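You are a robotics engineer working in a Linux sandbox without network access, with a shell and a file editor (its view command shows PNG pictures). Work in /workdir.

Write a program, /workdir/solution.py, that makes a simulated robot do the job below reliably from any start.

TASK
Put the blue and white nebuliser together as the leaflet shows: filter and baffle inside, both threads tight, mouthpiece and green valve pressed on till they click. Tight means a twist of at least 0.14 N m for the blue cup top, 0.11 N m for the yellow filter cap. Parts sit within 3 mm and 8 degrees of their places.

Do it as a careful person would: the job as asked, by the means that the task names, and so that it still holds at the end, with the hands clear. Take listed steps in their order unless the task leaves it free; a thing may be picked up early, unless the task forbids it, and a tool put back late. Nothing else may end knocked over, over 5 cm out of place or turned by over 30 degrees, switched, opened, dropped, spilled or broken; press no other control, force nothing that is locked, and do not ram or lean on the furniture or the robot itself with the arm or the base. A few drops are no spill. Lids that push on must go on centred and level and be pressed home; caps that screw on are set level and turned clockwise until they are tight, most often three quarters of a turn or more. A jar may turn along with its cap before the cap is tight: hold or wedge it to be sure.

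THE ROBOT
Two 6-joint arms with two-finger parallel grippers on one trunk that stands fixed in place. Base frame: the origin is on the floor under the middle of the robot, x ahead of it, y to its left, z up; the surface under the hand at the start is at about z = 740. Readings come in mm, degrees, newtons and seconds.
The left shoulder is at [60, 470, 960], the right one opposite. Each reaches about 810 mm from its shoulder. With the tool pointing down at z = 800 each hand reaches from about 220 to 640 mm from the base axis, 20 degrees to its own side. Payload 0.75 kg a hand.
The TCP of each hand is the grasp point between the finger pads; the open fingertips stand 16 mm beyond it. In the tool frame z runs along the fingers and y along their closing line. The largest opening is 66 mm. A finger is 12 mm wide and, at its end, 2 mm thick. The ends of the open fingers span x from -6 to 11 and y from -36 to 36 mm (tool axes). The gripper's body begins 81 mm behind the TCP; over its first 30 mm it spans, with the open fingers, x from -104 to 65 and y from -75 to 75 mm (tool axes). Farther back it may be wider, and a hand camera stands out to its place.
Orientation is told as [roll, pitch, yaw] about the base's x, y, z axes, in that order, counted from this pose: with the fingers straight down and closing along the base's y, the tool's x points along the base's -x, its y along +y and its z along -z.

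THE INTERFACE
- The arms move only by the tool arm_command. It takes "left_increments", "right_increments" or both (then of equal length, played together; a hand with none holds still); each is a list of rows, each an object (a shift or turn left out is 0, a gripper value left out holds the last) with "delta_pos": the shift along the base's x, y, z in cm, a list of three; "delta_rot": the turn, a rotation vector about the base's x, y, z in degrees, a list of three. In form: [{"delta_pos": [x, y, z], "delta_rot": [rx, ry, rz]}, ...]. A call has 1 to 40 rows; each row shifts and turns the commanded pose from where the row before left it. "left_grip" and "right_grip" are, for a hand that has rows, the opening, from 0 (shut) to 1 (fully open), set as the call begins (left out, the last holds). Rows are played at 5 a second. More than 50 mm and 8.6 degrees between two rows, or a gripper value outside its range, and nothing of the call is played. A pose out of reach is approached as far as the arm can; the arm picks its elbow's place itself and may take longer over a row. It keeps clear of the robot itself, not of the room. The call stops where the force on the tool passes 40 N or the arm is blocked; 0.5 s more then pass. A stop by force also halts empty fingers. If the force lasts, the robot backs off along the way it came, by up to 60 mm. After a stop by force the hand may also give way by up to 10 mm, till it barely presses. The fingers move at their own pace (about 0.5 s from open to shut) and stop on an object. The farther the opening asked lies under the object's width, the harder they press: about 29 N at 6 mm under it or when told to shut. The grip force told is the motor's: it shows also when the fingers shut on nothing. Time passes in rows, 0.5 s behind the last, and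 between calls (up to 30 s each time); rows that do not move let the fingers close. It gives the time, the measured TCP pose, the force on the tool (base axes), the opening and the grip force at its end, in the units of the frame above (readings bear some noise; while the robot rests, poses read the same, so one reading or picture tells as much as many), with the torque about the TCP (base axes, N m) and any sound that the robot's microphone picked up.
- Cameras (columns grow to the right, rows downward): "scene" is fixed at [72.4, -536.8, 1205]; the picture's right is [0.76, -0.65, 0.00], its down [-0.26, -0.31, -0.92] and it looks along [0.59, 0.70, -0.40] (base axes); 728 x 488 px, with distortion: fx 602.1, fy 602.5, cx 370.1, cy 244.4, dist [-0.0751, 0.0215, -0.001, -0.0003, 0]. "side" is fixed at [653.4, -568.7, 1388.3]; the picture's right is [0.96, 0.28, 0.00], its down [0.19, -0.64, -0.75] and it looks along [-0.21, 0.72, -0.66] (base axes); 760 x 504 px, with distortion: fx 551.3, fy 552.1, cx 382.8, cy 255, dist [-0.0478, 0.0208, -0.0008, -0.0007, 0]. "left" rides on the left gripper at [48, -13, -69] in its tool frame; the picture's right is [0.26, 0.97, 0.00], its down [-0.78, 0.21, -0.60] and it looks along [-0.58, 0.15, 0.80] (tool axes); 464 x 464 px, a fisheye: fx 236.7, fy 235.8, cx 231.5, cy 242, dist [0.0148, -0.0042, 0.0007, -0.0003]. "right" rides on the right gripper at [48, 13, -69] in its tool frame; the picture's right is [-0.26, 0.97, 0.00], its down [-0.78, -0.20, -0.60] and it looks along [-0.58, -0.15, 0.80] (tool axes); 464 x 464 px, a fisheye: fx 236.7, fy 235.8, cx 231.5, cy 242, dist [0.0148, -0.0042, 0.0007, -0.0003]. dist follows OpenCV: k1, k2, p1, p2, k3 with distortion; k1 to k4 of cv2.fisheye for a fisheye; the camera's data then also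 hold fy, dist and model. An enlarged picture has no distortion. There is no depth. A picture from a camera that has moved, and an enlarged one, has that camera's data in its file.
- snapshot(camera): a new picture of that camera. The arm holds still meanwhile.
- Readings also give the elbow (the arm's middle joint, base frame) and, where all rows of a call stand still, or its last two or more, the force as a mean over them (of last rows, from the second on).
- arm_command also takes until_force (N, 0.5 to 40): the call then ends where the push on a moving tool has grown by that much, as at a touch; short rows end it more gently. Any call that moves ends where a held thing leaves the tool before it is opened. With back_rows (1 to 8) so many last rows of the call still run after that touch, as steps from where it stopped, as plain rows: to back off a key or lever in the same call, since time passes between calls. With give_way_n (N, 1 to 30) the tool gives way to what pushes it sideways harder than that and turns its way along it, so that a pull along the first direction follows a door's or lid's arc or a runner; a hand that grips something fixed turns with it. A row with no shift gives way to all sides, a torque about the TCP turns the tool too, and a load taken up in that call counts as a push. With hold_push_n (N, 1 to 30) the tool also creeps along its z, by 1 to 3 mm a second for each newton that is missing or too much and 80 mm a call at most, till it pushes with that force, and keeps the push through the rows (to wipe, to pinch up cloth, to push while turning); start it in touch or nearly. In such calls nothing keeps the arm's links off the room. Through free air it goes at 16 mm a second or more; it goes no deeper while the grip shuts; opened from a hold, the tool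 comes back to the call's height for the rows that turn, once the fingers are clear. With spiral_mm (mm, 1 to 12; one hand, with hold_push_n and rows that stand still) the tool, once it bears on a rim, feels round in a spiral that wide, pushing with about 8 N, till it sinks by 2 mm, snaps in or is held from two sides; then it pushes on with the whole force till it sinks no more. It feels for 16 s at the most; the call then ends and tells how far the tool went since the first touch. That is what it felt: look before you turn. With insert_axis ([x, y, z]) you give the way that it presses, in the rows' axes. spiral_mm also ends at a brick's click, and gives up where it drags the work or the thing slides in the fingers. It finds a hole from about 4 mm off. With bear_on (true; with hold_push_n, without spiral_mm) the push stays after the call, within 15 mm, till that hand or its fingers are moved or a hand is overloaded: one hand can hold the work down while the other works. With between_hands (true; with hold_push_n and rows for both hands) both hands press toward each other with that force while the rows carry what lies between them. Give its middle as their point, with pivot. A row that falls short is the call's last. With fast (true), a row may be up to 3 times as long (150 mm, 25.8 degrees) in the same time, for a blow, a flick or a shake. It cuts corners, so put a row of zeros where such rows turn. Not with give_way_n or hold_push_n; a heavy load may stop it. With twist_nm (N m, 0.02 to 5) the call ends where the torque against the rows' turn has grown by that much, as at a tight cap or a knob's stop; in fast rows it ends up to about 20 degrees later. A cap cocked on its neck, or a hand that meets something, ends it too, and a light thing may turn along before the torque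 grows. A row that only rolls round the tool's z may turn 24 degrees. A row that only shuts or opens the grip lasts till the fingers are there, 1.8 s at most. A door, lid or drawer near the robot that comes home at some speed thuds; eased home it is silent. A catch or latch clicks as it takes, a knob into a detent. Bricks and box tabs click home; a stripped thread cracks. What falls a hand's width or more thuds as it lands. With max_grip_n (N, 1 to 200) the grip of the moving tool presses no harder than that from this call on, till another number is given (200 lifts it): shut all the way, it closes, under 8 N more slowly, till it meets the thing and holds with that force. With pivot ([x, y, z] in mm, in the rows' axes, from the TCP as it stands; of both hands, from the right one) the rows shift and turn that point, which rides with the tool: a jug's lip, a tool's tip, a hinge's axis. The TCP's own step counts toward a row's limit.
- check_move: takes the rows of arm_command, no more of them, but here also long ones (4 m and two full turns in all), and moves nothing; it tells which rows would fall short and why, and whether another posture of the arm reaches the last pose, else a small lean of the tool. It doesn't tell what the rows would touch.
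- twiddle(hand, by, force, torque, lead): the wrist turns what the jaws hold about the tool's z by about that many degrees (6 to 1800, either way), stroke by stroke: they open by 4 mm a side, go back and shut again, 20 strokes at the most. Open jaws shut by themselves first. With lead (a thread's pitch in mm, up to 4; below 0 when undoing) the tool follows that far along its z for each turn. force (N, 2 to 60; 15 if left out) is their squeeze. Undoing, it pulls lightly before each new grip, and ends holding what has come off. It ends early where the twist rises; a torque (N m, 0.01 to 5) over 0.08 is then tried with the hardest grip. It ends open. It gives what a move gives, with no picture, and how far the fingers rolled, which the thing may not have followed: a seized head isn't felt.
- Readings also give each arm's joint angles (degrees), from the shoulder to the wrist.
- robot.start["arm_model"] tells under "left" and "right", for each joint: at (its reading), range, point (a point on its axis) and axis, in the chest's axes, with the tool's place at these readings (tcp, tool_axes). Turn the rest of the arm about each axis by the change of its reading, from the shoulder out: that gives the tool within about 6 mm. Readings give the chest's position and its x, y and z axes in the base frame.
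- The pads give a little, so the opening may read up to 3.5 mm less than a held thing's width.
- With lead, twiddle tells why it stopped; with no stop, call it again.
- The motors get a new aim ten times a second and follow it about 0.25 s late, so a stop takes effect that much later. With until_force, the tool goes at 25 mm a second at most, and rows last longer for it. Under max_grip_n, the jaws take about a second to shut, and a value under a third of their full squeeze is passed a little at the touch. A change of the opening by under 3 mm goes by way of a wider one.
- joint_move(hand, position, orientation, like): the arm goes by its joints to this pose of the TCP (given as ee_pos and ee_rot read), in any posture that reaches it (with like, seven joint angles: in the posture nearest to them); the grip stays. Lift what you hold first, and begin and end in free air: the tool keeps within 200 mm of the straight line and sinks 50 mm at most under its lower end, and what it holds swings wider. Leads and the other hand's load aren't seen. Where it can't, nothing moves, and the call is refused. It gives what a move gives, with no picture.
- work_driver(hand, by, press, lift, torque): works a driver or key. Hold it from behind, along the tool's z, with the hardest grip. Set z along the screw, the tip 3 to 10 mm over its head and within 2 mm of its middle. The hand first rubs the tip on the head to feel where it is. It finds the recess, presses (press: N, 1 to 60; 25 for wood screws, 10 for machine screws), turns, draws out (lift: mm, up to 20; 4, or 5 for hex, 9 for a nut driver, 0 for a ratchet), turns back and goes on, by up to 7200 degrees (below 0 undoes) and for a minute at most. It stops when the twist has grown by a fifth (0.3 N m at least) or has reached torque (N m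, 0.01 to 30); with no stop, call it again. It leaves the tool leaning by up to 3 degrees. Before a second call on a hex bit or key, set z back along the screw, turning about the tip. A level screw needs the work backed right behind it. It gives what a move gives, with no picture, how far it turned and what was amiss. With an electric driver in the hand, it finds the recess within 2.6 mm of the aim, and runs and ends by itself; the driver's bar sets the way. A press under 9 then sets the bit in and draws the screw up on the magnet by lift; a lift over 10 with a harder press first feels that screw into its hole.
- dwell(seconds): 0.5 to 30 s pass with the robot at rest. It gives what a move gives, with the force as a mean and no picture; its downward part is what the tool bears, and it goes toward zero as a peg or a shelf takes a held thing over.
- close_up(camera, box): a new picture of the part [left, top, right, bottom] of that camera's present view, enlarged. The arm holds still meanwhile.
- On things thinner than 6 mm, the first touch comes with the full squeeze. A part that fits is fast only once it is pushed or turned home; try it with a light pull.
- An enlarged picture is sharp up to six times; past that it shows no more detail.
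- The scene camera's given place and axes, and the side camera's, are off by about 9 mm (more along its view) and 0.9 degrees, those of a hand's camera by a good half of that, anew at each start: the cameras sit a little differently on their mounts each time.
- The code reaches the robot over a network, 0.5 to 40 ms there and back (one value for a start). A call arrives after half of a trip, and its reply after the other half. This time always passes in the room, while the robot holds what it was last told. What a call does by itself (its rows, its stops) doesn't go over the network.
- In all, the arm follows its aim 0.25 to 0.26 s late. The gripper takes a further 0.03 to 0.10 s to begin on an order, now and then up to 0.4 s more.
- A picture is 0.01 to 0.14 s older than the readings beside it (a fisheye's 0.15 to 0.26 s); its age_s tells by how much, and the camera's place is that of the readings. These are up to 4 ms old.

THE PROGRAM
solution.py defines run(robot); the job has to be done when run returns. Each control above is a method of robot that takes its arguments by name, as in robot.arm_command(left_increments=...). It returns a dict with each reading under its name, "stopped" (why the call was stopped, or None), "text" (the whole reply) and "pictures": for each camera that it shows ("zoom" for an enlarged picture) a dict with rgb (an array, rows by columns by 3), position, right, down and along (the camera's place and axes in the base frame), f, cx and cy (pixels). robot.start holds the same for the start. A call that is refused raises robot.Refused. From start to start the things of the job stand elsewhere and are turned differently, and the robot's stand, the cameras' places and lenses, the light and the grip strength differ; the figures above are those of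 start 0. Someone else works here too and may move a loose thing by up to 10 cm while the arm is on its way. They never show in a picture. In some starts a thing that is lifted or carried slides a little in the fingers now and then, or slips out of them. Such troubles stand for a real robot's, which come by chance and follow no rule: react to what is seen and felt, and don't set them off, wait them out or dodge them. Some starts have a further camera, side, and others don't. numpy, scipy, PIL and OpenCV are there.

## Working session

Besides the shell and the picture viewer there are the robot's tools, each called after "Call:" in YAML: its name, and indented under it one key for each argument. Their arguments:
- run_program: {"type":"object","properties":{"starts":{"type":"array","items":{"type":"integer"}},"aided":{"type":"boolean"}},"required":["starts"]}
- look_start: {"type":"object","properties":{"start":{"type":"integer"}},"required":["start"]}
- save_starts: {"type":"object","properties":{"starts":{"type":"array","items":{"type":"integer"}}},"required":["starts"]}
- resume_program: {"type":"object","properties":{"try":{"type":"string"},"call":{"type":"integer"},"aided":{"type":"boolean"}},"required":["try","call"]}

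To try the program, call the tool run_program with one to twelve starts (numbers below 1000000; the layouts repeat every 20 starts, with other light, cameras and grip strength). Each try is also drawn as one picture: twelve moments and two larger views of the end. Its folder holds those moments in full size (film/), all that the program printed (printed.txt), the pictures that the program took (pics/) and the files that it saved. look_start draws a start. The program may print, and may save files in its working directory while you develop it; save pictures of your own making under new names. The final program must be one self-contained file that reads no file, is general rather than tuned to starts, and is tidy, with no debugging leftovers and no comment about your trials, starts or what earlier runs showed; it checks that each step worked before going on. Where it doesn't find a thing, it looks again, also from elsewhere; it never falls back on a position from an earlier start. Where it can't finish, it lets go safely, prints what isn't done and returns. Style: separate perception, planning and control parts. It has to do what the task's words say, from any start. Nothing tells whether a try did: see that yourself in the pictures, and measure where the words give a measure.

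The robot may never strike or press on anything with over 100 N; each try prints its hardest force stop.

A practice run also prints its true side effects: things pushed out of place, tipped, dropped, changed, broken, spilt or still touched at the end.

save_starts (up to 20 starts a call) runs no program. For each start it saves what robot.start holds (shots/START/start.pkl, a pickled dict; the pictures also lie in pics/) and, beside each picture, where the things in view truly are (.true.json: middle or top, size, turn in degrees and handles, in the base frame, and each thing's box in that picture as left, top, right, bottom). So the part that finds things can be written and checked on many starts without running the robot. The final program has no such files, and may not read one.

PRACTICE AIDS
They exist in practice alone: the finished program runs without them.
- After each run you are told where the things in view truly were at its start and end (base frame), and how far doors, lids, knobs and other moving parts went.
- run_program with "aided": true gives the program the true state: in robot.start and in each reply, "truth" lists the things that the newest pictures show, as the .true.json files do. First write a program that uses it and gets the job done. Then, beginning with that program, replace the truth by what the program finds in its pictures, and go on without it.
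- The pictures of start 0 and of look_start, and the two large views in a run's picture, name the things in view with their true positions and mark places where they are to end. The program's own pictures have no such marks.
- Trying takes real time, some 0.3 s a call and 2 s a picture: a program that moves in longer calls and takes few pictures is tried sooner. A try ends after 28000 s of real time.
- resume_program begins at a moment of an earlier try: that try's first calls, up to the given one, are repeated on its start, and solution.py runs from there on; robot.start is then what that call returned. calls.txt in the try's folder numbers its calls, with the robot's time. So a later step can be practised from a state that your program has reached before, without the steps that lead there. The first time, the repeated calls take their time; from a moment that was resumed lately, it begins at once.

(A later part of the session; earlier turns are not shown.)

```bash
cd /workdir; cat src/e_control.py src/f_plan.py
```

```text
# ======================================================================================================
# Control
# ======================================================================================================

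MOVING_JOINTS = [0, 1, 3, 4, 5, 6]
ROLL = 5                                                # the one among them that rolls the tool
PLAY = np.array([0.13, 0.88, 0.3, 0.2, 0.25, 0.2])      # how far each joint trails its aim through friction
SAG = np.array([0, -0.85, -1.0, 0, 0.35, 0])            # how far its aim lies off under the arm's weight
RUN_UP = np.array([0.4, 0.5, 0.6, 0, -1.1, 0])          # a short way down, on which each of these joints slides
STIFFNESS = np.array([4.0, 4.7, 4.0, 1.7, 1.7, 1.7])    # N m a degree
FULL_OPENING = 66.0
PITCH = 2.0


class Stopped(Trouble):
    """The robot ended a move early."""


class Chain:
    """The kinematics of one arm."""

    def __init__(self, model, chest):
        self.zero = np.array(model['at'])[MOVING_JOINTS]
        self.limits = np.array(model['range'])[MOVING_JOINTS]
        self.points = carry(chest, model['point'])[MOVING_JOINTS]
        self.axes = unit(np.array(model['axis'])[MOVING_JOINTS] @ chest[:3, :3].T)
        self.tool = chest @ frame_of_axes(model['tool_axes'], model['tcp'])

    def links(self, joints):
        links = [np.eye(4)]
        for point, axis, angle in zip(self.points, self.axes, joints - self.zero):
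            rotation = turn(axis * angle)
            links.append(links[-1] @ frame(rotation, point - rotation @ point))
        return links

    def pose(self, joints):
        return self.links(joints)[-1] @ self.tool

    def jacobian(self, joints, point):
        """How a point that rides with the tool shifts and turns for a degree of each joint."""
        links = self.links(joints)
        axes = np.array([link[:3, :3] @ axis for link, axis in zip(links, self.axes)])
        points = np.array([carry(link, on_axis) for link, on_axis in zip(links, self.points)])
        return np.vstack([np.radians(np.cross(axes, point - points).T), axes.T])

    def nearest(self, goal, near):
        joints = np.array(near, float)
        for _ in range(40):
            pose = self.pose(joints)
            jacobian = self.jacobian(joints, pose[:3, 3])
            step = np.linalg.solve(jacobian.T @ jacobian + 1e-4 * np.eye(6), jacobian.T @ gap(pose, goal))
            joints += step * min(1, 12 / (abs(step).max() + 1e-9))
            if abs(step).max() < 1e-3:
                break
        return joints

    def solve(self, goal, near):
        joints = self.nearest(goal, near)
        inside = (joints > self.limits[:, 0] + 1) & (joints < self.limits[:, 1] - 1)
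        if abs(gap(self.pose(joints), goal)).max() > 0.2 or not inside[:ROLL].all():
            raise Trouble('a pose is out of reach')
        return joints


class Arm:
    """Moves one hand to true poses, making up for the friction of its joints."""

    def __init__(self, robot, side, world):
        self.robot, self.side, self.world = robot, side, world
        self.sign = 1 if side == 'left' else -1
        start = robot.start
        self.chain = Chain(start['arm_model'][side], frame_of_axes(start['chest axes'], start['chest position']))
        self.snaps = 0
        self.note(start)
        self.sag = SAG.copy()
        self.lose_aim()
        picture = start['pictures'][side]
        camera = frame_of_axes([picture[axis] for axis in ('right', 'down', 'along')], picture['position'])
        self.mount = inverse(self.chain.pose(self.joints)) @ camera

    def note(self, reply):
        side = self.side
        rotation = Rotation.from_euler('xyz', reply[side + '_ee_rot'], degrees=True).as_matrix() @ TOOL_DOWN
        self.joints = self.chain.nearest(frame(rotation, reply[side + '_ee_pos']),
                                         np.array(reply[side + '_joint angles'])[MOVING_JOINTS])
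        self.opening = reply[side + '_gripper_width']
        self.force = np.array(reply[side + '_wrist_force'])
        self.torque = np.array(reply[side + '_torque'])
        self.reply = reply
        self.snaps += 'snap' in reply.get('heard', '')

    @property
    def pose(self):
        return self.world.pose(self)

    def lose_aim(self):
        """Notes that the robot has set the motors' aim by itself."""
        self.aim, self.aim_known = self.joints + self.sag, False

    def renew_aim(self):
        """In free air, gives the motors an aim that is known exactly."""
        self.aim = self.joints + self.sag
        pose = self.chain.pose(self.aim)
        angles = Rotation.from_matrix(pose[:3, :3] @ TOOL_DOWN).as_euler('xyz', degrees=True)
        self.note(self.robot.joint_move(hand=self.side, position=pose[:3, 3].tolist(), orientation=angles.tolist(),
                                        like=np.insert(self.aim, 2, 0).tolist()))
        self.aim_known = True

    def send(self, aims, rests=0, **options):
        """Plays rows that lead the motors through these joint aims."""
        rows = []
        for aim in aims:
            step = self.chain.jacobian(aim, self.chain.pose(aim)[:3, 3]) @ (aim - self.aim)
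            count = int(max(np.linalg.norm(step[:3]) / 44, np.linalg.norm(step[3:]) / 8)) + 1
            poses = [self.chain.pose(joints) for joints in np.linspace(self.aim, aim, count + 1)]
            rows += [{'delta_pos': (step[:3] / 10).tolist(), 'delta_rot': step[3:].tolist()}
                     for step in map(gap, poses, poses[1:])]
            self.aim = aim
        rows += rests * [{}]
        for first in range(0, len(rows), 40):
            self.note(self.robot.arm_command(**{self.side + '_increments': rows[first:first + 40]}, **options))
            if self.reply['stopped']:
                self.lose_aim()
                raise Stopped(f'the {self.side} hand was stopped: {self.reply["stopped"]}')

    def aims(self, path):
        """The aims that draw the joints through these readings in spite of their friction."""
        previous, aims = self.joints, []
        lead = self.aim - self.sag - previous
        moving = abs(np.array(path) - previous).max(0) > 0.12
        for joints in path:
            step = joints - previous
            before, lead = lead, np.where(moving & (abs(step) > 0.01), np.sign(step) * PLAY, lead)
            if (abs(lead - before) > 0.8 * PLAY).any():
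                aims.append(previous + self.sag + lead)
            aims.append(joints + self.sag + lead)
            previous = joints
        return aims

    def follow(self, path, learning=1.0, **options):
        """Goes through these joint readings; joints that slid at the end tell how far they sag."""
        run = np.zeros(6)
        for step in np.diff([self.joints, *path], axis=0):
            run = np.where(run * step < 0, step, run + step)
        self.send(self.aims(path), **options)
        self.sag += learning * (abs(run) > 0.35) * (path[-1] - self.joints)

    def strain(self, push):
        """How far the joints' aims have to lie ahead for the tool to push with this force."""
        return np.degrees(push @ self.chain.jacobian(self.joints, self.pose[:3, 3])[:3]) / 1000 / STIFFNESS

    def line(self, goal, pace):
        """Joint readings along a straight way to goal, slowing toward the end."""
        start = self.pose
        step = gap(start, goal)
        length = max(np.linalg.norm(step[:3]), np.linalg.norm(step[3:]) * pace / 6.5)
        strides = [min(2.0, pace)]
        while sum(strides) < length:
            strides.append(min(2.2 * strides[-1], pace))
        shares, path = np.cumsum(strides[::-1]) / sum(strides), [self.joints]
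        for share in shares:
            path.append(self.world.joints(self, between(start, goal, share), path[-1]))
        path = np.array(path[1:])
        path[:, ROLL] += shares * (wrapped(path[-1, ROLL]) - path[-1, ROLL])
        path[:, ROLL] = np.clip(path[:, ROLL], *self.chain.limits[ROLL] * 0.995)
        return path

    def move(self, goal, pace=30.0, opening=None, **options):
        if opening is not None:
            options[self.side + '_grip'] = min(opening / FULL_OPENING, 1.0)
        self.follow(self.line(goal, pace), **options)

    def rise(self, height, pace=12.0, **options):
        self.move(shift(z=height) @ self.pose, pace, **options)

    def haul(self, goal):
        """Draws a load to goal; at the end the aim runs on by as much as the load holds the joints back."""
        path = self.line(goal, 12)
        self.follow(path, learning=0)
        self.send(np.linspace(self.aim, self.aim + path[-1] - self.joints, 5)[1:])
        self.relax()

    def settle(self, goal, point, tolerance=0.5):
        """Brings a point of the tool to where it is at the pose goal.

        The joints stick and slip on small steps, so every try backs off and takes the same short run-up.
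        """
        place, used = carry(goal, point), RUN_UP != 0
        for tries in range(12):
            pose = self.pose
            here = carry(pose, point)
            jacobian = self.chain.jacobian(self.joints, here)
            matrix = np.vstack([jacobian[:3], jacobian[3:, 4] @ jacobian[3:]])[:, used]
            error = np.r_[place - here, jacobian[3:, 4] @ gap(pose, goal)[3:]]
            wanted = self.joints.copy()
            wanted[used] += np.linalg.solve(matrix, error)
            self.follow([wanted - share * RUN_UP for share in (1, 0.65, 0.3, 0.08, 0)], learning=1 / (tries + 1.7))
            miss = place - carry(self.pose, point)
            log('         settle miss', miss, 'turn', gap(self.pose, goal)[3:])
            if np.linalg.norm(miss * (1, 1, 0.4)) < tolerance + 0.07 * tries:
                break

    def relax(self):
        """Takes all push off whatever the hand touches."""
        self.send([self.joints + self.sag])

    def wring(self, angle, torque):
        """Turns what the fingers hold clockwise and down its thread, by that angle at most.

        Tells how far the tool went round, and whether that ended with a twist of torque or more.
        """
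        start, roll = self.joints, -self.sign * np.eye(6)[ROLL]
        down = self.world.joints(self, shift(z=-PITCH / 360) @ self.pose, start) - start
        try:
            self.send([self.aim + k * (roll + down) for k in range(2, angle + 1, 2)], twist_nm=0.6 * torque)
        except Stopped:
            if 'torque' not in self.reply['stopped']:
                raise
            for step in (3, 1, 1, 1, 1, 1, 1):
                self.send([self.aim + step * roll], 2)
                if self.torque[2] > torque:
                    break
        log('      wring', (self.joints - start) @ roll, self.torque[2])
        return (self.joints - start) @ roll, self.torque[2] > torque

    def return_to(self, joints):
        """Rolls the open fingers back to these readings, and works against the creep of the other joints."""
        self.sag[:ROLL] += 0.5 * (joints - self.joints)[:ROLL]
        self.send([joints + self.sag])

    def grip(self, opening, **options):
        self.send([], 1, **{self.side + '_grip': min(opening / FULL_OPENING, 1.0)}, **options)

    def view(self):
        self.send([], 1)
        return View(self.robot.snapshot(camera=self.side)['pictures'][self.side])


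class Plunge:
    """The way straight down from where an arm has just settled."""

    def __init__(self, arm):
        self.arm, self.start, self.lead = arm, arm.pose, arm.aim - arm.joints
        self.lead[0] -= PLAY[0]     # the first joint has no way to go, and would creep

    @property
    def depth(self):
        return self.start[2, 3] - self.arm.pose[2, 3]

    def aim(self, depth):
        return self.arm.world.joints(self.arm, shift(z=-depth) @ self.start, self.arm.joints) + self.lead

    def press(self, force):
        """Presses down with this force; tells how far that moved the tool."""
        before = self.depth
        self.arm.send(np.linspace(self.arm.aim, self.aim(before) + self.arm.strain(-force * UP), 4)[1:], 1)
        log('         press %d' % force, gap(self.start, self.arm.pose), self.arm.force)
        return self.depth - before

    def sink(self, depth):
        """Goes down to this depth or till it is held up; a light push eases a part over a chamfer."""
        while self.depth < depth - 1:
            before = self.depth
            self.arm.send([self.aim(before + step) for step in (2, 4)])
            log('         sink', gap(self.start, self.arm.pose), self.arm.force)
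            if self.depth < before + 1 and self.press(7) < 1:
                break


# ======================================================================================================
# Planning
# ======================================================================================================

TIP = 15.5            # how far the fingertips stand beyond the TCP
HAND_LENGTH = 200.0   # from the wrist to the TCP
EASY_REACH = 578.0    # from the shoulder to the wrist
STATION = np.array([332.0, 6.0])   # a place for the cup's holder that both hands reach with their fingers down


class Part(NamedTuple):
    side: str         # the hand that fits it
    width: float      # between the fingers
    grip: float       # height of the fingertips over its foot
    onto: str         # what it is fitted to
    axis: np.ndarray  # where on that thing
    entry: float      # height of its foot there when it begins to go on
    rest: float       # when it has been set down
    seat: float       # and when it is home
    thread: float = 0  # how far it is turned for that


PARTS = {
    'filter': Part('right', 16, 14, 'compressor', SOCKET_AT, 73, 62, 62),
    'cap': Part('right', 32, 8, 'compressor', SOCKET_AT, 86, 66.7, 62.3, 720),
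    'cup': Part('left', 41, 35, 'compressor', HOLDER_AT, 62, 46, 46),
    'baffle': Part('left', 10, 39, 'cup', np.zeros(3), 46, 27.5, 27.5),
    'top': Part('left', 45, 4, 'cup', np.zeros(3), 77, 55.5, 52, 540),
    'mouthpiece': Part('left', 26, 14, 'top', np.zeros(3), 40, 28, 28),
    'valve': Part('left', 22, 4, 'mouthpiece', np.zeros(3), 43, 34, 34),
}


def tallness(name):
    return max(z for _, z, _ in PROFILES[name][1])


def tool_at(place, yaw=0.0, lean=0.0, point=(0, 0, 0)):
    """The tool with its point at place: fingers down, turned by yaw, and leaning away along its heading."""
    return frame(turn(yaw * UP) @ turn((0, -lean, 0)) @ TOOL_DOWN, place) @ frame(origin=-np.array(point, float))


def heading(arm, place):
    way = place - arm.chain.points[1]
    return np.degrees(np.arctan2(way[1], way[0]))


def reaching(arm, place, point, yaw=None, spare=0.0):
    """The most upright pose in which the arm easily brings a point of its tool to place."""
    for lean in range(0, 70, 2):
        pose = tool_at(place, heading(arm, place) if yaw is None else yaw, lean, point)
        if np.linalg.norm(carry(pose, (0, 0, -HAND_LENGTH)) + spare * UP - arm.chain.points[1]) < EASY_REACH:
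            return pose
    raise Trouble(f'the {arm.side} hand cannot reach {np.round(place)}')


def viewpoints(arm, name, likely):
    """Poses from which a hand's camera sees, between its fingers, the likely spots and then all its side."""
    near, far = 0 if name == 'compressor' else 200, 200 if name == 'compressor' else 0
    spots = [(x, y * arm.sign) for y in (near, far, 350) for x in (540, 400, 270)]
    for spot in [*likely, *spots]:
        bearing = heading(arm, np.r_[spot, TABLE])
        for yaw in (0.5 * bearing, 0.5 * bearing + 35 * arm.sign):
            yield tool_at(carry(upright((*spot, 915), yaw), (-np.clip(spot[0] - 400, 20, 150), 0, 0)), yaw)


def parked(arm):
    return tool_at((270, 290 * arm.sign, 960))


def side_grasp(cup):
    """The left hand round the cup's body, from the left and with its camera up, so that the top is free."""
    return tool_at(carry(cup, 33 * UP), 90, -70, (4.5, 0, TIP - 6))
```

```bash
cd /workdir; cat src/g_job.py; cat dev/harness.py; cat dev/build.sh; cat dev/summ.py
```

```text
# ======================================================================================================
# The job
# ======================================================================================================

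HELD = (1.2, 0.4, 0.8, 1.2, 1.2, 1.0)
SLID = (1.0, 0.1, 1.0, 1.5, 1.5, 1.5)
MOUNTED = (0.5, 0.5, 0.7, 1.0, 1.0, 3.0)
COVERS = {'cap': 'filter', 'top': 'baffle'}
TIGHT = 0.33


def require(condition, complaint):
    if not condition:
        raise Trouble(complaint)


class Job:
    def __init__(self, robot):
        self.world = World(('left', 'right'))
        self.left, self.right = (Arm(robot, side, self.world) for side in ('left', 'right'))

    def run(self):
        left, right = self.left, self.right
        self.calibrate(left)
        self.calibrate(right)
        self.fetch_compressor()
        left.move(parked(left))
        save(self, 'fetched')
        right.move(tool_at((330, -90, 900)))
        self.look(right, 'compressor')
        right.move(tool_at((470, -190, 890)))
        self.look(right, 'filter', 'cap')
        self.fit('filter')
        self.fit('cap')
        self.screw_cap()
        right.move(parked(right))
        save(self, 'captight')
        left.move(tool_at((310, 30, 900)))
        self.look(left, 'compressor')
        left.move(tool_at((470, 190, 900)))
        self.look(left, 'cup', 'baffle', 'top', 'mouthpiece', 'valve')
        self.fit('cup')
        self.fit('baffle')
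        self.fit('top')
        self.tighten_top()
        save(self, 'toptight')
        self.fit('mouthpiece')
        self.fit('valve')
        left.move(parked(left))

    def look(self, arm, *wanted, radius=120):
        """Takes a picture and updates the world; seeks the wanted things if they are not where they were."""
        world = self.world
        sight = Sight(world, arm, arm.view())
        seen = sight.fit(list(world.parent))
        for name in wanted:
            if name not in seen and world.parent.get(name) is None:
                known = name in world.parent
                centre = world.pose(name)[:3, 3] if known else carry(sight.camera(), (0, 0, 270))
                if sight.seek(name, centre, radius if known else 260):
                    seen += [name, *sight.fit([other for other in world.family(name) if other != name])]
        return seen

    def find(self, arm, name):
        """Looks for a loose thing from one viewpoint after the other."""
        last = [self.world.pose(name)[:2, 3]] if name in self.world.parent else []
        for pose in viewpoints(arm, name, last):
            arm.move(pose, opening=FULL_OPENING)
            if name in self.look(arm, name, radius=260):
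                return
        raise Trouble(f'the {name} is nowhere to be seen')

    def calibrate(self, arm):
        arm.renew_aim()
        arm.move(parked(arm), opening=30)
        views = [(arm.view(), arm.opening)]
        arm.grip(FULL_OPENING)
        views.append((arm.view(), arm.opening))
        arm.mount, score = fit_mount(views, arm.mount)

    def approach(self, arm, name, pose, heights, opening):
        """Comes down toward the tool pose that pose() gives, looking at a thing till it has stayed put."""
        for height in heights:
            for _ in range(4):
                expected = pose()
                arm.move(shift(z=height) @ expected, opening=opening)
                require(name in self.look(arm, name), f'the {name} does not show')
                if np.linalg.norm(gap(expected, pose())[:3]) < (12 if height == heights[0] else 3):
                    break
                arm.rise(heights[0] - height + 5)
            else:
                raise Trouble(f'the {name} does not stay put')

    def fetch_compressor(self):
        arm, world = self.left, self.world
        self.find(arm, 'compressor')

        def hook():
            return reaching(arm, carry(world.pose('compressor'), HOLDER_AT + (DECK - 9) * UP), (4.5, 0, TIP), spare=60)

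        for _ in range(4):
            way = STATION - carry(world.pose('compressor'), HOLDER_AT)[:2]
            if np.linalg.norm(way) < 14:
                return
            self.approach(arm, 'compressor', hook, (70, 35), 50)
            arm.move(shift(z=18) @ hook(), 6, opening=4)
            arm.move(hook(), 5)
            arm.grip(40)
            way = STATION - carry(world.pose('compressor'), HOLDER_AT)[:2]
            hold = inverse(arm.pose) @ world.pose('compressor')
            arm.haul(shift(*way) @ arm.pose)
            arm.grip(4)
            world.stand('compressor', arm.pose @ hold)
            arm.rise(40)
            arm.move(tool_at((310, 30, 900)), opening=66)
            self.look(arm, 'compressor')
        raise Trouble('the compressor does not come within reach')

    def grasp(self, arm, name, pose, point, clearances=(45, 8)):
        """Puts the open fingers round a part; pose gives the tool's pose for that."""
        part = PARTS[name]
        self.approach(arm, name, pose, [tallness(name) + clearance - part.grip for clearance in clearances],
                      part.width + 22)
        arm.move(shift(z=7) @ pose(), 6)
        arm.settle(pose(), point, 0.8)

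    def pick(self, name):
        world, part = self.world, PARTS[name]
        arm = getattr(self, part.side)
        point = (1.5, 0, TIP)

        def grasp():
            pose = world.pose(name)
            yaw = wrapped(yaw_of(pose) + 90) if name == 'mouthpiece' else None
            return reaching(arm, carry(pose, part.grip * UP), point, yaw, 110 - part.grip)

        if name not in world.parent:
            self.find(arm, name)
        self.grasp(arm, name, grasp, point)
        hold = inverse(arm.pose) @ world.pose(name)
        arm.grip(0)
        require(-4 < arm.opening - part.width < 1.5, f'the {name} is not between the fingers')
        hold[1, 3] = 0
        world.put(name, arm.pose @ hold, HELD, arm)
        arm.rise(25, 5)
        self.look_at_held(arm, name)

    def look_at_held(self, arm, name):
        self.world.loosen(name, SLID)
        seen = self.look(arm, 'compressor') if self.world.pose(name)[0, 3] < 420 else self.look(arm)
        if name not in seen:
            log('UNSEEN IN HAND', name)
        require(abs(arm.opening + 1.5 - PARTS[name].width) < 2.5, f'the {name} is no longer in the hand')

    def regrip(self, arm, name, yaw, clearances=(8,)):
        point = (0.8, 0, TIP)
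        self.grasp(arm, name, lambda: tool_at(carry(self.world.pose(name), PARTS[name].grip * UP), yaw, 0, point),
                   point, clearances)

    def seat(self, name, height):
        """The pose of a part at this height over what it goes onto."""
        part = PARTS[name]
        return self.world.pose(part.onto) @ frame(origin=part.axis + height * UP)

    def height(self, name):
        return (inverse(self.seat(name, 0)) @ self.world.pose(name))[2, 3]

    def set_down(self, name):
        world, part = self.world, PARTS[name]
        arm = getattr(self, part.side)

        def goal(height):
            hold = inverse(arm.pose) @ world.pose(name)
            place = self.seat(name, height)[:3, 3]
            if name == 'mouthpiece':
                yaw = yaw_of(world.pose('compressor'))
            else:
                yaw = -20 * arm.sign + yaw_of(world.pose(name)) - yaw_of(arm.pose)
            return upright(place, yaw) @ inverse(hold), hold[:3, 3]

        high = goal(max(part.entry, tallness(part.onto) if part.onto in PARTS else 0) + 25)[0]
        arm.move(shift(z=min(high[2, 3], 880) - arm.pose[2, 3]) @ between(arm.pose, high, 0.1))
        arm.move(shift(z=high[2, 3] - between(arm.pose, high, 0.4)[2, 3]) @ between(arm.pose, high, 0.4))
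        arm.move(high)
        self.look_at_held(arm, name)
        for _ in range(4):
            arm.move(goal(part.entry + 8)[0], 6)
            self.look_at_held(arm, name)
            arm.settle(*goal(part.entry + 2.5))
            self.where(arm, name)
            plunge, arm.snaps = Plunge(arm), 0
            plunge.sink(self.height(name) - part.rest + 4)
            self.where(arm, name, 'sunk')
            if self.height(name) < (part.entry + part.rest) / 2:
                return plunge
            arm.relax()
            arm.rise(part.entry + 8 - self.height(name), 4)
        raise Trouble(f'the {name} does not go on')

    def fit(self, name):
        part = PARTS[name]
        arm = getattr(self, part.side)
        self.pick(name)
        plunge = self.set_down(name)
        if name in ('mouthpiece', 'valve'):
            for force in (12, 16, 20):
                if force == 12 or not arm.snaps:
                    plunge.press(force)
            require(arm.snaps, f'the {name} does not click')
        require(self.height(name) < part.rest + 2.5, f'the {name} sits too high')
        arm.relax()
        self.release(arm, name, part.rest)
        save(self, name)

    def release(self, arm, name, height):
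        part, world = PARTS[name], self.world
        seat = self.seat(name, height)
        world.put(name, seat @ upright((0, 0, 0), yaw_of(world.pose(name)) - yaw_of(seat)), MOUNTED, part.onto)
        if name in COVERS:
            world.forget(COVERS[name])
        arm.grip(part.width + 16)
        arm.rise(tallness(name) - part.grip + 25, 6)
        if not arm.aim_known:
            arm.renew_aim()
        require(name in self.look(arm, 'compressor'), f'the {name} does not show in its place')

    def screw(self, arm, name, yaw, stroke, clearances=(8,)):
        """Turns a part that has been set on its thread, stroke by stroke, till it is tight."""
        part, turned = PARTS[name], 0
        self.regrip(arm, name, yaw, clearances)
        start, joints = arm.pose, arm.joints
        arm.relax()
        while turned < part.thread + 270:
            arm.grip(0)
            require(abs(arm.opening + 1.5 - part.width) < 2.5, f'the {name} is not between the fingers')
            angle, tight = arm.wring(stroke, TIGHT)
            turned += max(angle, 5)
            twist = arm.torque[2]
            if tight:
                arm.relax()
                log('      TIGHT after %d, %.2f' % (turned, twist))
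                return turned
            arm.grip(part.width + 12)
            arm.return_to(self.world.joints(arm, shift(z=-PITCH * min(turned, part.thread) / 360) @ start, joints))
        raise Trouble(f'the {name} does not get tight')

    def screw_cap(self):
        turned = self.screw(self.right, 'cap', 140, 240)
        self.release(self.right, 'cap', PARTS['cap'].seat)
        require(turned > 500, 'the cap is not tight')

    def tighten_top(self):
        holder, turner, world = self.left, self.right, self.world
        holder.move(shift(y=110, z=30) @ holder.pose)
        holder.move(shift(z=40) @ side_grasp(world.pose('cup')) @ shift(z=-130), opening=FULL_OPENING)
        for back in (80, 35):
            holder.move(side_grasp(world.pose('cup')) @ shift(z=-back), 15)
            require('top' in self.look(holder), 'the top does not show from the side')
        holder.move(side_grasp(world.pose('cup')), 5)
        holder.relax()
        holder.grip(0)
        require(36.5 < holder.opening < 41, 'the cup is not between the fingers')
        turner.move(tool_at(carry(world.pose('top'), (0, 0, 0)) + (0, -130, 130), 107))
        turned = self.screw(turner, 'top', 107, 46, (45, 8))
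        turner.grip(60)
        turner.rise(70, 8)
        turner.move(shift(y=-130) @ turner.pose)
        turner.renew_aim()
        turner.move(parked(turner))
        holder.grip(FULL_OPENING)
        holder.move(holder.pose @ shift(z=-50), 10)
        world.put('top', self.seat('top', PARTS['top'].seat), MOUNTED, 'cup')
        self.look(holder)
        holder.move(shift(y=70, z=80) @ holder.pose)
        holder.move(tool_at((400, 170, 930)))
        require(turned > 350, 'the top is not tight')

    def where(self, arm, name, tag=''):
        rel = inverse(self.seat(name, 0)) @ self.world.pose(name)
        t = arm.robot.truth.get(name)
        log('      ', tag, name, rel[:3, 3], 'tilt', np.degrees(rel[:2, 2]), t and (t['centre'], t['foot_top_z'], t['yaw'], t.get('tilt')))


def run(robot):
    Job(robot).run()
"""dev wrapper: logs calls, saves overlays, checkpoints"""
import sys,os,pickle,time,builtins,traceback,json
import numpy as np, cv2
import neb
from neb import *
np.set_printoptions(suppress=True,precision=1,linewidth=220)
NAMES={'nebuliser compressor':'compressor','white air filter':'filter','medicine cup':'cup','orange baffle':'baffle','yellow filter cap':'cap','blue cup top':'top','white mouthpiece':'mouthpiece','green valve cap':'valve'}
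def log(*a):
    with open('log.txt','a') as f: builtins.print(*a,file=f)
neb.log=log
class Rob:
    def __init__(s,r): s.r=r; s.start=r.start; s.Refused=r.Refused; s.n=0; s.L=[('start',{},r.start)]; s.truth={}; s.t=0
    def __getattr__(s,n):
        def f(**k):
            r=getattr(s.r,n)(**k); s.n+=1; s.L.append((n,k,r))
            for t in r.get('truth') or []:
                if t['name'] in NAMES: s.truth[NAMES[t['name']]]=t
            if 'left_ee_pos' in r:
                s.t=r['t']; h=k.get('hand') or ('left' if 'left_increments' in k else 'right')
                extra=[l[:200] for l in r['text'].split('\n') if l and not any(l.startswith(p) for p in ('t:','left_','right_','chest','left joints','right joints','truth'))]
                opts={a:(round(b,2) if isinstance(b,float) else b) for a,b in k.items() if 'increments' not in a}
                log('  #%d %.1f %s %s'%(s.n,r['t'],h[0],n if n!='arm_command' else len(k[h+'_increments'])),r[h+'_ee_pos'],r[h+'_ee_rot'],'F',r[h+'_wrist_force'],'T',r[h+'_torque'],'w',r[h+'_gripper_width'],r[h+'_grip_force'],opts or '',extra or '')
            return r
        return f
def tpose(n,t):
    p=upright((*t['centre'][:2],t['foot_top_z'][0]),t['yaw'])
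    return p@shift(y=17) if n=='mouthpiece' else p
def overlay(sight,up=2):
    v=sight.view; im=cv2.resize(v.rgb,None,fx=up,fy=up,interpolation=cv2.INTER_CUBIC); cam=inverse(sight.camera())
    for n,o in sight.outlines.items():
        if n not in sight.world.parent or not len(o.edges): continue
        uv=(v.project(carry(cam@sight.world.pose(n),o.edges[:,POINT]))+.5)*up-.5
        for p,c,k in zip(uv,o.trust,o.edges[:,KEY]):
            cv2.circle(im,(int(p[0]*8),int(p[1]*8)),7,((0,255,0) if k.any() else (0,255,255)) if c>.4 else (255,0,0),-1,cv2.LINE_AA,3)
    return im
LAST=[None]
_init=Sight.__init__
def init(s,*a,**k): _init(s,*a,**k); LAST[0]=s
Sight.__init__=init
_look=Job.look
def look(s,arm,*w,**k):
    t0=time.process_time(); seen=_look(s,arm,*w,**k); S=LAST[0]; R=arm.robot; W=s.world
    os.makedirs('ov',exist_ok=True); cv2.imwrite('ov/%03d.jpg'%R.n,overlay(S)[...,::-1],[cv2.IMWRITE_JPEG_QUALITY,92])
    log('LOOK #%d %s %s %.1fs'%(R.n,arm.side,w,time.process_time()-t0),'err',W.mean[W.slots[arm.side]])
    for n,o in S.outlines.items():
        if o.shown<.1 or n not in W.parent: continue
        p=W.pose(n); t=R.truth.get(n); par=W.parent[n]
        rel=inverse(W.pose(par))@p
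        log('     %s%-10s sh %.2f sc %.2f'%('+' if n in seen else '-',n,o.shown,o.score),p[:3,3],'yaw %.1f'%yaw_of(p),
            ('in %s %s tilt %s'%(getattr(par,'side',par),rel[:3,3],np.degrees(rel[:2,2])) if par is not None else ''),
            ('TRUE %s yaw %s tilt %s'%(tpose(n,t)[:3,3],t['yaw'],t.get('tilt')) if t else ''))
    return seen
Job.look=look
def save(job,tag):
    R=job.left.robot; job.left.robot=job.right.robot=None
    pickle.dump((R.n,job),open('ck_%s.pkl'%tag,'wb')); job.left.robot=job.right.robot=R; log('CHECKPOINT',tag,R.n)
neb.save=save
def launch(robot,body=None,ck=None):
    R=Rob(robot)
    try:
        if ck:
            R.n,job=pickle.load(open(ck,'rb')); job.left.robot=job.right.robot=R
        else: job=Job(R)
        body(job) if body else job.run()
    except Exception: log(traceback.format_exc()); print(traceback.format_exc().strip().split('\n')[-1][:150])
    finally: pickle.dump(R.L,open('log.pkl','wb'))
#!/bin/bash
cat /workdir/src/[a-g]_*.py > /workdir/dev/neb.py
"""one-screen summary of runs: python3 dev/summ.py 034"""
import sys,glob,re
for d in sorted(glob.glob('/workdir/runs/%s_start*'%sys.argv[1]),key=lambda d:int(d.split('start')[1])):
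    L=open(d+'/log.txt').read().split('\n'); out=[]; last=''
    for l in L:
        m=re.match(r'  #(\d+) ([\d.]+)',l)
        if m:
            last=m.group(1)
            x=re.search(r"\['(.*)'\]",l)
            if x and 'torque grew' not in l: out.append('#%s[%s]'%(last,x.group(1)[:70]))
        elif l.startswith('CHECKPOINT'): out.append(l.split()[1]+'@'+l.split()[2])
        elif re.match(r'\s*(UNSEEN|TIGHT|TROUBLE|NOTE|neb\.|\w+Error)',l): out.append('<%s #%s>'%(l.strip()[:90],last))
    print(d.split('/')[-1],' '.join(out))
```

```bash
cd /workdir; grep -v "settle\|sink" runs/035_start13/log.txt | cut -c1-220 | sed -n 1,60p
```

```text
  #1 0.8 l joint_move [271.4, 98.4, 1075.1] [0.8, 0.5, -0.2] F [0.3, -0.4, -1.0] T [-0.01, 0.0, -0.01] w 65.9 0.1 {'hand': 'left', 'position': [271.45100281049804, 98.36199169052354, 1086.6152935224973], 'orientation': [
  #2 3.8 l 12 [271.9, 289.2, 967.4] [-0.5, -0.7, -0.1] F [2.2, -2.4, 0.1] T [0.08, 0.05, -0.02] w 30.0 0.0 {'left_grip': 0.45} 
  #3 4.5 l 1 [271.7, 289.3, 967.1] [-0.5, -0.7, -0.1] F [1.5, -2.1, -0.7] T [0.02, 0.04, 0.03] w 30.0 0.1  
  #5 5.5 l 1 [272.2, 288.9, 967.0] [-0.7, -0.9, -0.1] F [2.2, -1.4, 0.3] T [0.06, 0.05, 0.01] w 65.9 0.1 {'left_grip': 1.0} 
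  #6 6.2 l 1 [272.2, 288.9, 967.0] [-0.7, -0.9, -0.1] F [2.2, -1.8, -0.1] T [0.03, 0.07, -0.02] w 65.9 0.1  
  #8 7.1 r joint_move [321.0, -145.7, 1041.1] [-0.5, 0.6, 0.3] F [-0.4, -0.1, -1.3] T [0.08, -0.04, 0.0] w 65.9 0.0 {'hand': 'right', 'position': [321.6778528885634, -144.88494176416987, 1052.322949155593], 'orientation'
  #9 9.7 r 10 [271.4, -288.3, 966.4] [0.5, -0.9, 0.1] F [1.9, 1.9, 0.7] T [-0.03, 0.1, -0.04] w 30.0 0.0 {'right_grip': 0.45} 
  #10 10.4 r 1 [271.4, -288.3, 966.3] [0.5, -0.9, 0.1] F [2.2, 2.4, 0.9] T [-0.03, 0.11, -0.01] w 30.0 0.1  
  #12 11.4 r 1 [272.3, -289.4, 966.2] [0.7, -1.0, 0.1] F [3.0, 2.5, 0.6] T [-0.08, 0.05, -0.01] w 65.9 0.0 {'right_grip': 1.0} 
  #13 12.1 r 1 [272.2, -289.5, 966.1] [0.7, -1.0, 0.1] F [2.4, 3.3, 1.2] T [-0.07, 0.08, 0.01] w 65.9 0.0  
  #15 15.9 l 15 [409.0, 53.5, 902.7] [0.6, 1.2, -22.1] F [-3.1, 4.2, -1.2] T [-0.06, -0.01, -0.01] w 65.9 0.1 {'left_grip': 1.0} 
  #16 16.6 l 1 [409.1, 53.5, 902.7] [0.6, 1.2, -22.1] F [-2.9, 3.5, -0.5] T [-0.12, -0.03, -0.01] w 65.9 0.0  
LOOK #17 left ('compressor',) 2.4s err [-0.  -0.1 -0.   0.7 -0.5  0.1 -0.   0.   0.   0.   0.  -0.   0.  -0.  -0. ]
     +compressor sh 0.74 sc 0.88 [543.4 -45.7 740. ] yaw -89.7  TRUE [547. -39. 740.] yaw -88.0 tilt 0
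  #18 22.0 l 12 [547.3, -1.5, 875.6] [0.9, -33.2, -44.9] F [-5.3, 3.9, 0.0] T [0.09, 0.03, -0.03] w 50.0 0.1 {'left_grip': 0.76} 
  #19 22.7 l 1 [547.4, -1.6, 875.7] [0.9, -33.2, -44.9] F [-4.3, 3.2, 1.3] T [0.11, 0.03, -0.02] w 50.0 0.0  
LOOK #20 left ('compressor',) 0.1s err [ 0.  -0.1  0.   0.4 -0.4  2.  -0.  -0.  -1.1 -0.3 -0.   0.3 -0.  -0.1  0. ]
     +compressor sh 0.89 sc 0.90 [546.1 -39.8 740. ] yaw -88.0  TRUE [547. -39. 740.] yaw -88.0 tilt 0
  #21 24.4 l 5 [548.1, 4.4, 839.6] [1.3, -31.3, -46.3] F [-3.8, 4.6, 0.3] T [-0.02, -0.07, 0.03] w 50.0 0.1 {'left_grip': 0.76} 
  #22 25.2 l 1 [548.1, 4.3, 839.6] [1.3, -31.3, -46.3] F [-4.0, 3.8, 1.1] T [-0.05, -0.02, 0.03] w 50.0 0.0  
LOOK #23 left ('compressor',) 0.1s err [-0.  -0.1  0.   0.5 -0.7  2.1 -0.   0.  -1.   0.1  0.2 -0.   0.1 -0.1  0. ]
     +compressor sh 0.80 sc 0.85 [546.6 -40.7 740. ] yaw -87.7  TRUE [547. -39. 740.] yaw -88.0 tilt 0
  #24 26.8 l 5 [548.0, 4.0, 823.4] [1.9, -30.8, -46.6] F [-4.3, 4.5, 1.7] T [0.02, 0.08, -0.03] w 3.9 0.1 {'left_grip': 0.06} 
  #25 28.2 l 4 [549.8, 1.8, 809.1] [1.9, -31.0, -46.5] F [-4.0, 4.4, 2.0] T [0.06, 0.12, 0.01] w 3.8 0.1  
  #26 33.7 l 1 [551.3, 1.1, 811.4] [2.0, -31.5, -46.4] F [-2.9, 3.5, 5.7] T [0.03, 0.06, 0.01] w 16.0 0.1 {'left_grip': 0.61} 
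  #27 38.7 l 22 [333.4, 3.7, 820.6] [1.7, -33.0, -46.5] F [1.7, -3.3, -2.5] T [0.03, 0.05, 0.04] w 39.8 0.1  
  #28 40.0 l 4 [330.9, 6.8, 817.4] [1.9, -32.7, -46.5] F [1.3, -2.9, -1.4] T [-0.05, -0.01, -0.05] w 39.8 0.0  
  #29 40.9 l 1 [331.6, 5.3, 819.1] [1.6, -33.0, -46.2] F [0.8, 0.1, -1.4] T [0.07, 0.02, 0.03] w 39.8 0.0  
  #30 41.8 l 1 [330.3, 4.0, 819.5] [1.4, -32.9, -46.6] F [-0.2, -0.4, -1.0] T [0.03, 0.01, -0.03] w 3.6 0.1 {'left_grip': 0.06} 
  #31 43.5 l 6 [331.4, 0.3, 865.8] [0.8, -34.0, -46.1] F [-0.5, -0.1, -2.2] T [-0.06, 0.0, -0.06] w 3.6 0.1  
  #32 46.9 l 14 [309.4, 32.6, 900.7] [1.0, 0.2, -2.8] F [-2.9, 4.1, -0.5] T [-0.04, -0.06, -0.01] w 65.9 0.1 {'left_grip': 1.0} 
  #33 47.6 l 1 [309.5, 32.5, 900.7] [0.9, 0.2, -2.8] F [-1.0, 4.1, 0.0] T [-0.05, -0.04, -0.04] w 65.9 0.1  
LOOK #34 left ('compressor',) 1.6s err [-0.  -0.1  0.   0.5 -0.7  2.1 -0.   0.  -1.   0.   0.   0.   0.   0.   0. ]
     -compressor sh 0.91 sc 0.06 [323.9 -39.4 740. ] yaw -88.3  TRUE [526. -26. 740.] yaw -80.0 tilt 0
  #35 52.5 l 14 [270.1, 292.6, 966.9] [0.1, -0.8, -2.4] F [2.9, -2.4, 0.4] T [-0.02, -0.07, -0.03] w 65.9 0.2  
CHECKPOINT fetched 35
  #36 55.9 r 14 [330.1, -92.8, 890.1] [-0.8, 0.9, 0.1] F [-1.2, -3.3, -0.3] T [0.05, -0.09, 0.04] w 65.9 0.2  
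  #37 56.6 r 1 [330.1, -92.7, 890.2] [-0.8, 0.9, 0.1] F [-2.1, -2.7, 0.2] T [0.06, -0.09, -0.01] w 65.9 0.0  
LOOK #38 right ('compressor',) 2.0s err [0. 0. 0. 0. 0. 0. 0. 0. 0. 0. 0. 0. 0. 0. 0.]
     -compressor sh 0.84 sc 0.08 [323.9 -39.4 740. ] yaw -88.3  TRUE [526. -26. 740.] yaw -80.0 tilt 0
  #39 61.4 r 11 [468.9, -189.2, 890.7] [-0.3, 0.1, -0.3] F [-3.6, -3.2, 0.2] T [0.07, -0.06, 0.0] w 65.9 0.1  
  #40 62.1 r 1 [469.0, -189.2, 890.7] [-0.3, 0.1, -0.3] F [-3.4, -2.0, 0.1] T [0.1, -0.05, 0.02] w 65.9 0.0  
LOOK #41 right ('filter', 'cap') 1.4s err [ 0.1 -0.3 -0.1 -1.6  1.7  0.  -0.   0.1  0.9  0.   0.  -0.   0.   0.   0. ]
     -compressor sh 0.20 sc 0.04 [323.9 -39.4 740. ] yaw -88.3  TRUE [526. -26. 740.] yaw -80.0 tilt 0
     +filter     sh 1.00 sc 0.92 [ 493.6 -207.2  744.2] yaw 0.0  TRUE [ 505. -205.  744.] yaw -90.0 tilt 0
     +cap        sh 1.00 sc 0.82 [ 572.2 -213.8  743.6] yaw -0.0  TRUE [ 585. -205.  744.] yaw -90.0 tilt 0
  #42 66.1 r 10 [498.3, -199.5, 826.2] [1.4, -1.9, 30.7] F [-2.2, -1.6, 1.2] T [-0.06, 0.04, 0.02] w 37.9 0.2 {'right_grip': 0.58} 
  #43 66.8 r 1 [498.5, -199.4, 826.2] [1.4, -2.0, 30.7] F [-1.5, -0.5, 1.0] T [-0.05, 0.01, 0.02] w 37.9 0.1  
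LOOK #44 right ('filter',) 0.3s err [ 0.2  0.2  0.  -4.7  0.4 -0.  -0.2  0.2  0.5  0.2  0.1  0.2 -0.   0.   0. ]
     +filter     sh 1.00 sc 0.80 [ 506.2 -217.2  744.1] yaw -0.0  TRUE [ 505. -205.  744.] yaw -90.0 tilt 0
     +cap        sh 0.55 sc 0.86 [ 585.9 -222.8  743.7] yaw -0.0  TRUE [ 585. -205.  744.] yaw -90.0 tilt 0
  #45 68.3 r 3 [497.5, -200.5, 830.7] [1.4, -1.4, 30.8] F [0.3, 1.0, -2.0] T [0.04, -0.07, -0.03] w 37.9 0.0  
  #46 69.8 r 5 [504.2, -203.6, 830.8] [4.3, -0.8, 27.4] F [-3.4, -2.2, 1.0] T [0.0, -0.08, -0.01] w 37.9 0.0 {'right_grip': 0.58} 
  #47 70.5 r 1 [504.3, -203.6, 830.8] [4.3, -0.8, 27.4] F [-4.5, -1.7, 1.8] T [-0.05, -0.07, 0.03] w 37.9 0.1  
LOOK #48 right ('filter',) 0.2s err [ 0.1  0.2  0.1 -4.9  0.6 -0.4 -0.2  0.2  0.7  0.1  0.1  0.1 -0.   0.  -0. ]
     +filter     sh 1.00 sc 0.82 [ 505.9 -218.9  744.1] yaw -0.0  TRUE [ 505. -205.  744.] yaw -90.0 tilt 0
     +cap        sh 0.68 sc 0.86 [ 585.7 -224.   743.7] yaw 0.0  TRUE [ 585. -205.  744.] yaw -90.0 tilt 0
  #49 72.5 r 5 [504.5, -204.7, 793.8] [4.6, -1.1, 26.3] F [1.3, 0.0, 1.2] T [-0.08, 0.05, 0.05] w 37.9 0.1 {'right_grip': 0.58} 
  #50 73.2 r 1 [504.6, -205.1, 793.3] [4.6, -1.1, 26.2] F [0.5, -0.6, 1.2] T [-0.04, 0.03, 0.04] w 37.9 0.1  
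LOOK #51 right ('filter',) 0.2s err [ 0.1  0.3  0.1 -5.   0.5 -0.4 -0.3  0.2  0.9  0.1  0.   0.1  0.   0.   0. ]
```

```bash
cd /workdir; grep -n "mouthpiece\|^LOOK" runs/035_start15/log.txt | grep -B1 mouthpiece | cut -c1-200 | head -70; ls shots | head -30; cat dev/util.py | head -40
```

```text
237:LOOK #161 left ('compressor',) 0.1s err [-1.  -0.1 -0.1  4.6 -1.9 -1.   0.2  2.4  0.2 -0.2  0.1 -0.1 -0.  -0.1 -0.1]
242:LOOK #164 left ('cup', 'baffle', 'top', 'mouthpiece', 'valve') 8.0s err [-1.1 -0.2  0.1  4.6 -1.9 -1.2  0.2  1.7  0.2  0.2  0.  -0.1  0.   0.   0. ]
247:     +mouthpiece sh 0.61 sc 0.42 [385.2  41.  744. ] yaw 10.6  TRUE [606.  241.4 744. ] yaw -92.0 tilt 0
--
332:LOOK #203 left ('baffle',) 0.5s err [-1.1 -0.2 -0.2  4.6 -1.5 -1.2  0.3  1.4 -1.1  0.1 -0.3 -0.   0.2  0.   0.1]
336:     -mouthpiece sh 0.71 sc 0.23 [385.4  41.3 744. ] yaw 10.8  TRUE [606.  241.4 744. ] yaw -92.0 tilt 0
340:LOOK #206 left ('baffle',) 0.5s err [-1.1 -0.2 -0.2  4.6 -1.5 -1.2  0.3  1.3 -1.  -0.1 -0.   0.1  0.   0.  -0. ]
343:     -mouthpiece sh 0.14 sc 0.36 [385.4  41.3 744. ] yaw 10.8  TRUE [606.  241.4 744. ] yaw -92.0 tilt 0
359:LOOK #216 left () 0.5s err [-1.1 -0.2 -0.3  4.6 -1.5 -1.2  0.4  1.3 -1.1 -0.3 -0.1  0.1  0.  -0.1  0. ]
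363:     -mouthpiece sh 0.36 sc 0.29 [385.4  41.3 744. ] yaw 10.8  TRUE [605.  242.1 744. ] yaw -93.0 tilt 0
--
519:LOOK #292 left () 0.4s err [-1.1 -0.2 -0.1  4.5 -1.6 -1.3  0.4  1.1 -0.6 -0.1  0.1  0.   0.   0.   0. ]
524:     -mouthpiece sh 0.78 sc 0.17 [385.2  41.6 744. ] yaw 10.8  TRUE [605.  242.1 744. ] yaw -93.0 tilt 0
527:LOOK #295 left () 0.4s err [-1.1 -0.2 -0.1  4.5 -1.6 -1.3  0.4  1.1 -0.7 -0.1  0.   0.1  0.   0.   0. ]
532:     -mouthpiece sh 0.62 sc 0.15 [385.3  41.6 744. ] yaw 10.8  TRUE [605.  242.1 744. ] yaw -93.0 tilt 0
--
642:LOOK #381 left () 0.5s err [-1.1 -0.2 -0.1  4.5 -1.6 -1.3  0.6  1.3 -0.3  0.1  0.1 -0.1  0.  -0.   0. ]
647:     -mouthpiece sh 0.78 sc 0.16 [384.8  41.6 744. ] yaw 10.7  TRUE [605.  242.1 744. ] yaw -93.0 tilt 0
653:LOOK #386 left ('mouthpiece',) 4.3s err [-1.1 -0.2 -0.1  4.6 -1.5 -1.4  0.6  1.3  0.  -0.5  0.2 -0.2 -0.1 -0.1  0.1]
658:     -mouthpiece sh 1.00 sc 0.20 [384.8  41.6 744. ] yaw 10.7  TRUE [605.  242.1 744. ] yaw -93.0 tilt 0
665:    self.fit('mouthpiece')
683:neb.Trouble: the mouthpiece does not show
0
1
10
11
12
13
14
15
16
17
18
19
2
3
4
5
6
7
8
9
import numpy as np, pickle, os, sys, time
from scipy.spatial.transform import Rotation as Rot
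R0=np.diag([-1.,1,-1])
def rotm(rpy): return Rot.from_euler('xyz',rpy,degrees=True).as_matrix()@R0
LOG=[]
import builtins
def print(*a,**k):
    with open("log.txt","a") as f: builtins.print(*a,**k,file=f)
class W:
    def __init__(s,robot):
        s.r=robot; s.last=robot.start; LOG.append(('start',{},robot.start))
        s.cmd={h:[np.array(s.last[h+'_ee_pos']),rotm(s.last[h+'_ee_rot'])] for h in('left','right')}
    def __getattr__(s,n):
        def f(**k):
            r=getattr(s.r,n)(**k); LOG.append((n,k,r))
            if 'left_ee_pos' in r: s.last=r
            return r
        return f
def rows(dp,dr,step=30,n=None):
    n=n or max(1,int(np.ceil(max(np.linalg.norm(dp)/step,np.linalg.norm(dr)/7))))
    return [{'delta_pos':list(map(float,np.array(dp)/10/n)),'delta_rot':list(map(float,np.array(dr)/n))}]*n
def show(r,h):
    extra=[l for l in r['text'].split('\n') if not any(l.startswith(k) for k in ('t:','left_','right_','chest','left joints','right joints'))]
    print(' t',r['t'],r[h+'_ee_pos'],r[h+'_ee_rot'],r[h+'_wrist_force'],r[h+'_torque'],r[h+'_gripper_width'],r[h+'_grip_force'],r['stopped'],extra)
def goto(w,h,p,rpy,step=30,**k):
    R=rotm(rpy) if np.size(rpy)==3 else rpy
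    dp=np.array(p)-w.cmd[h][0]; dr=Rot.from_matrix(R@w.cmd[h][1].T).as_rotvec(degrees=True)
    w.cmd[h]=[np.array(p,float),R]
    r=w.arm_command(**{h+'_increments':rows(dp,dr,step)},**k); print('goto',np.round(p,1),end=''); show(r,h); return r
def dump(): pickle.dump(LOG,open('log.pkl','wb'))
def proj(c,P):
    d=np.array(P)-c['position']; return np.array([d@c['right'],d@c['down']])/(d@c['along'])*c['f']+[c['cx'],c['cy']]
def truth(r,name): return [t for t in r['truth'] if name in t['name']][0]
```

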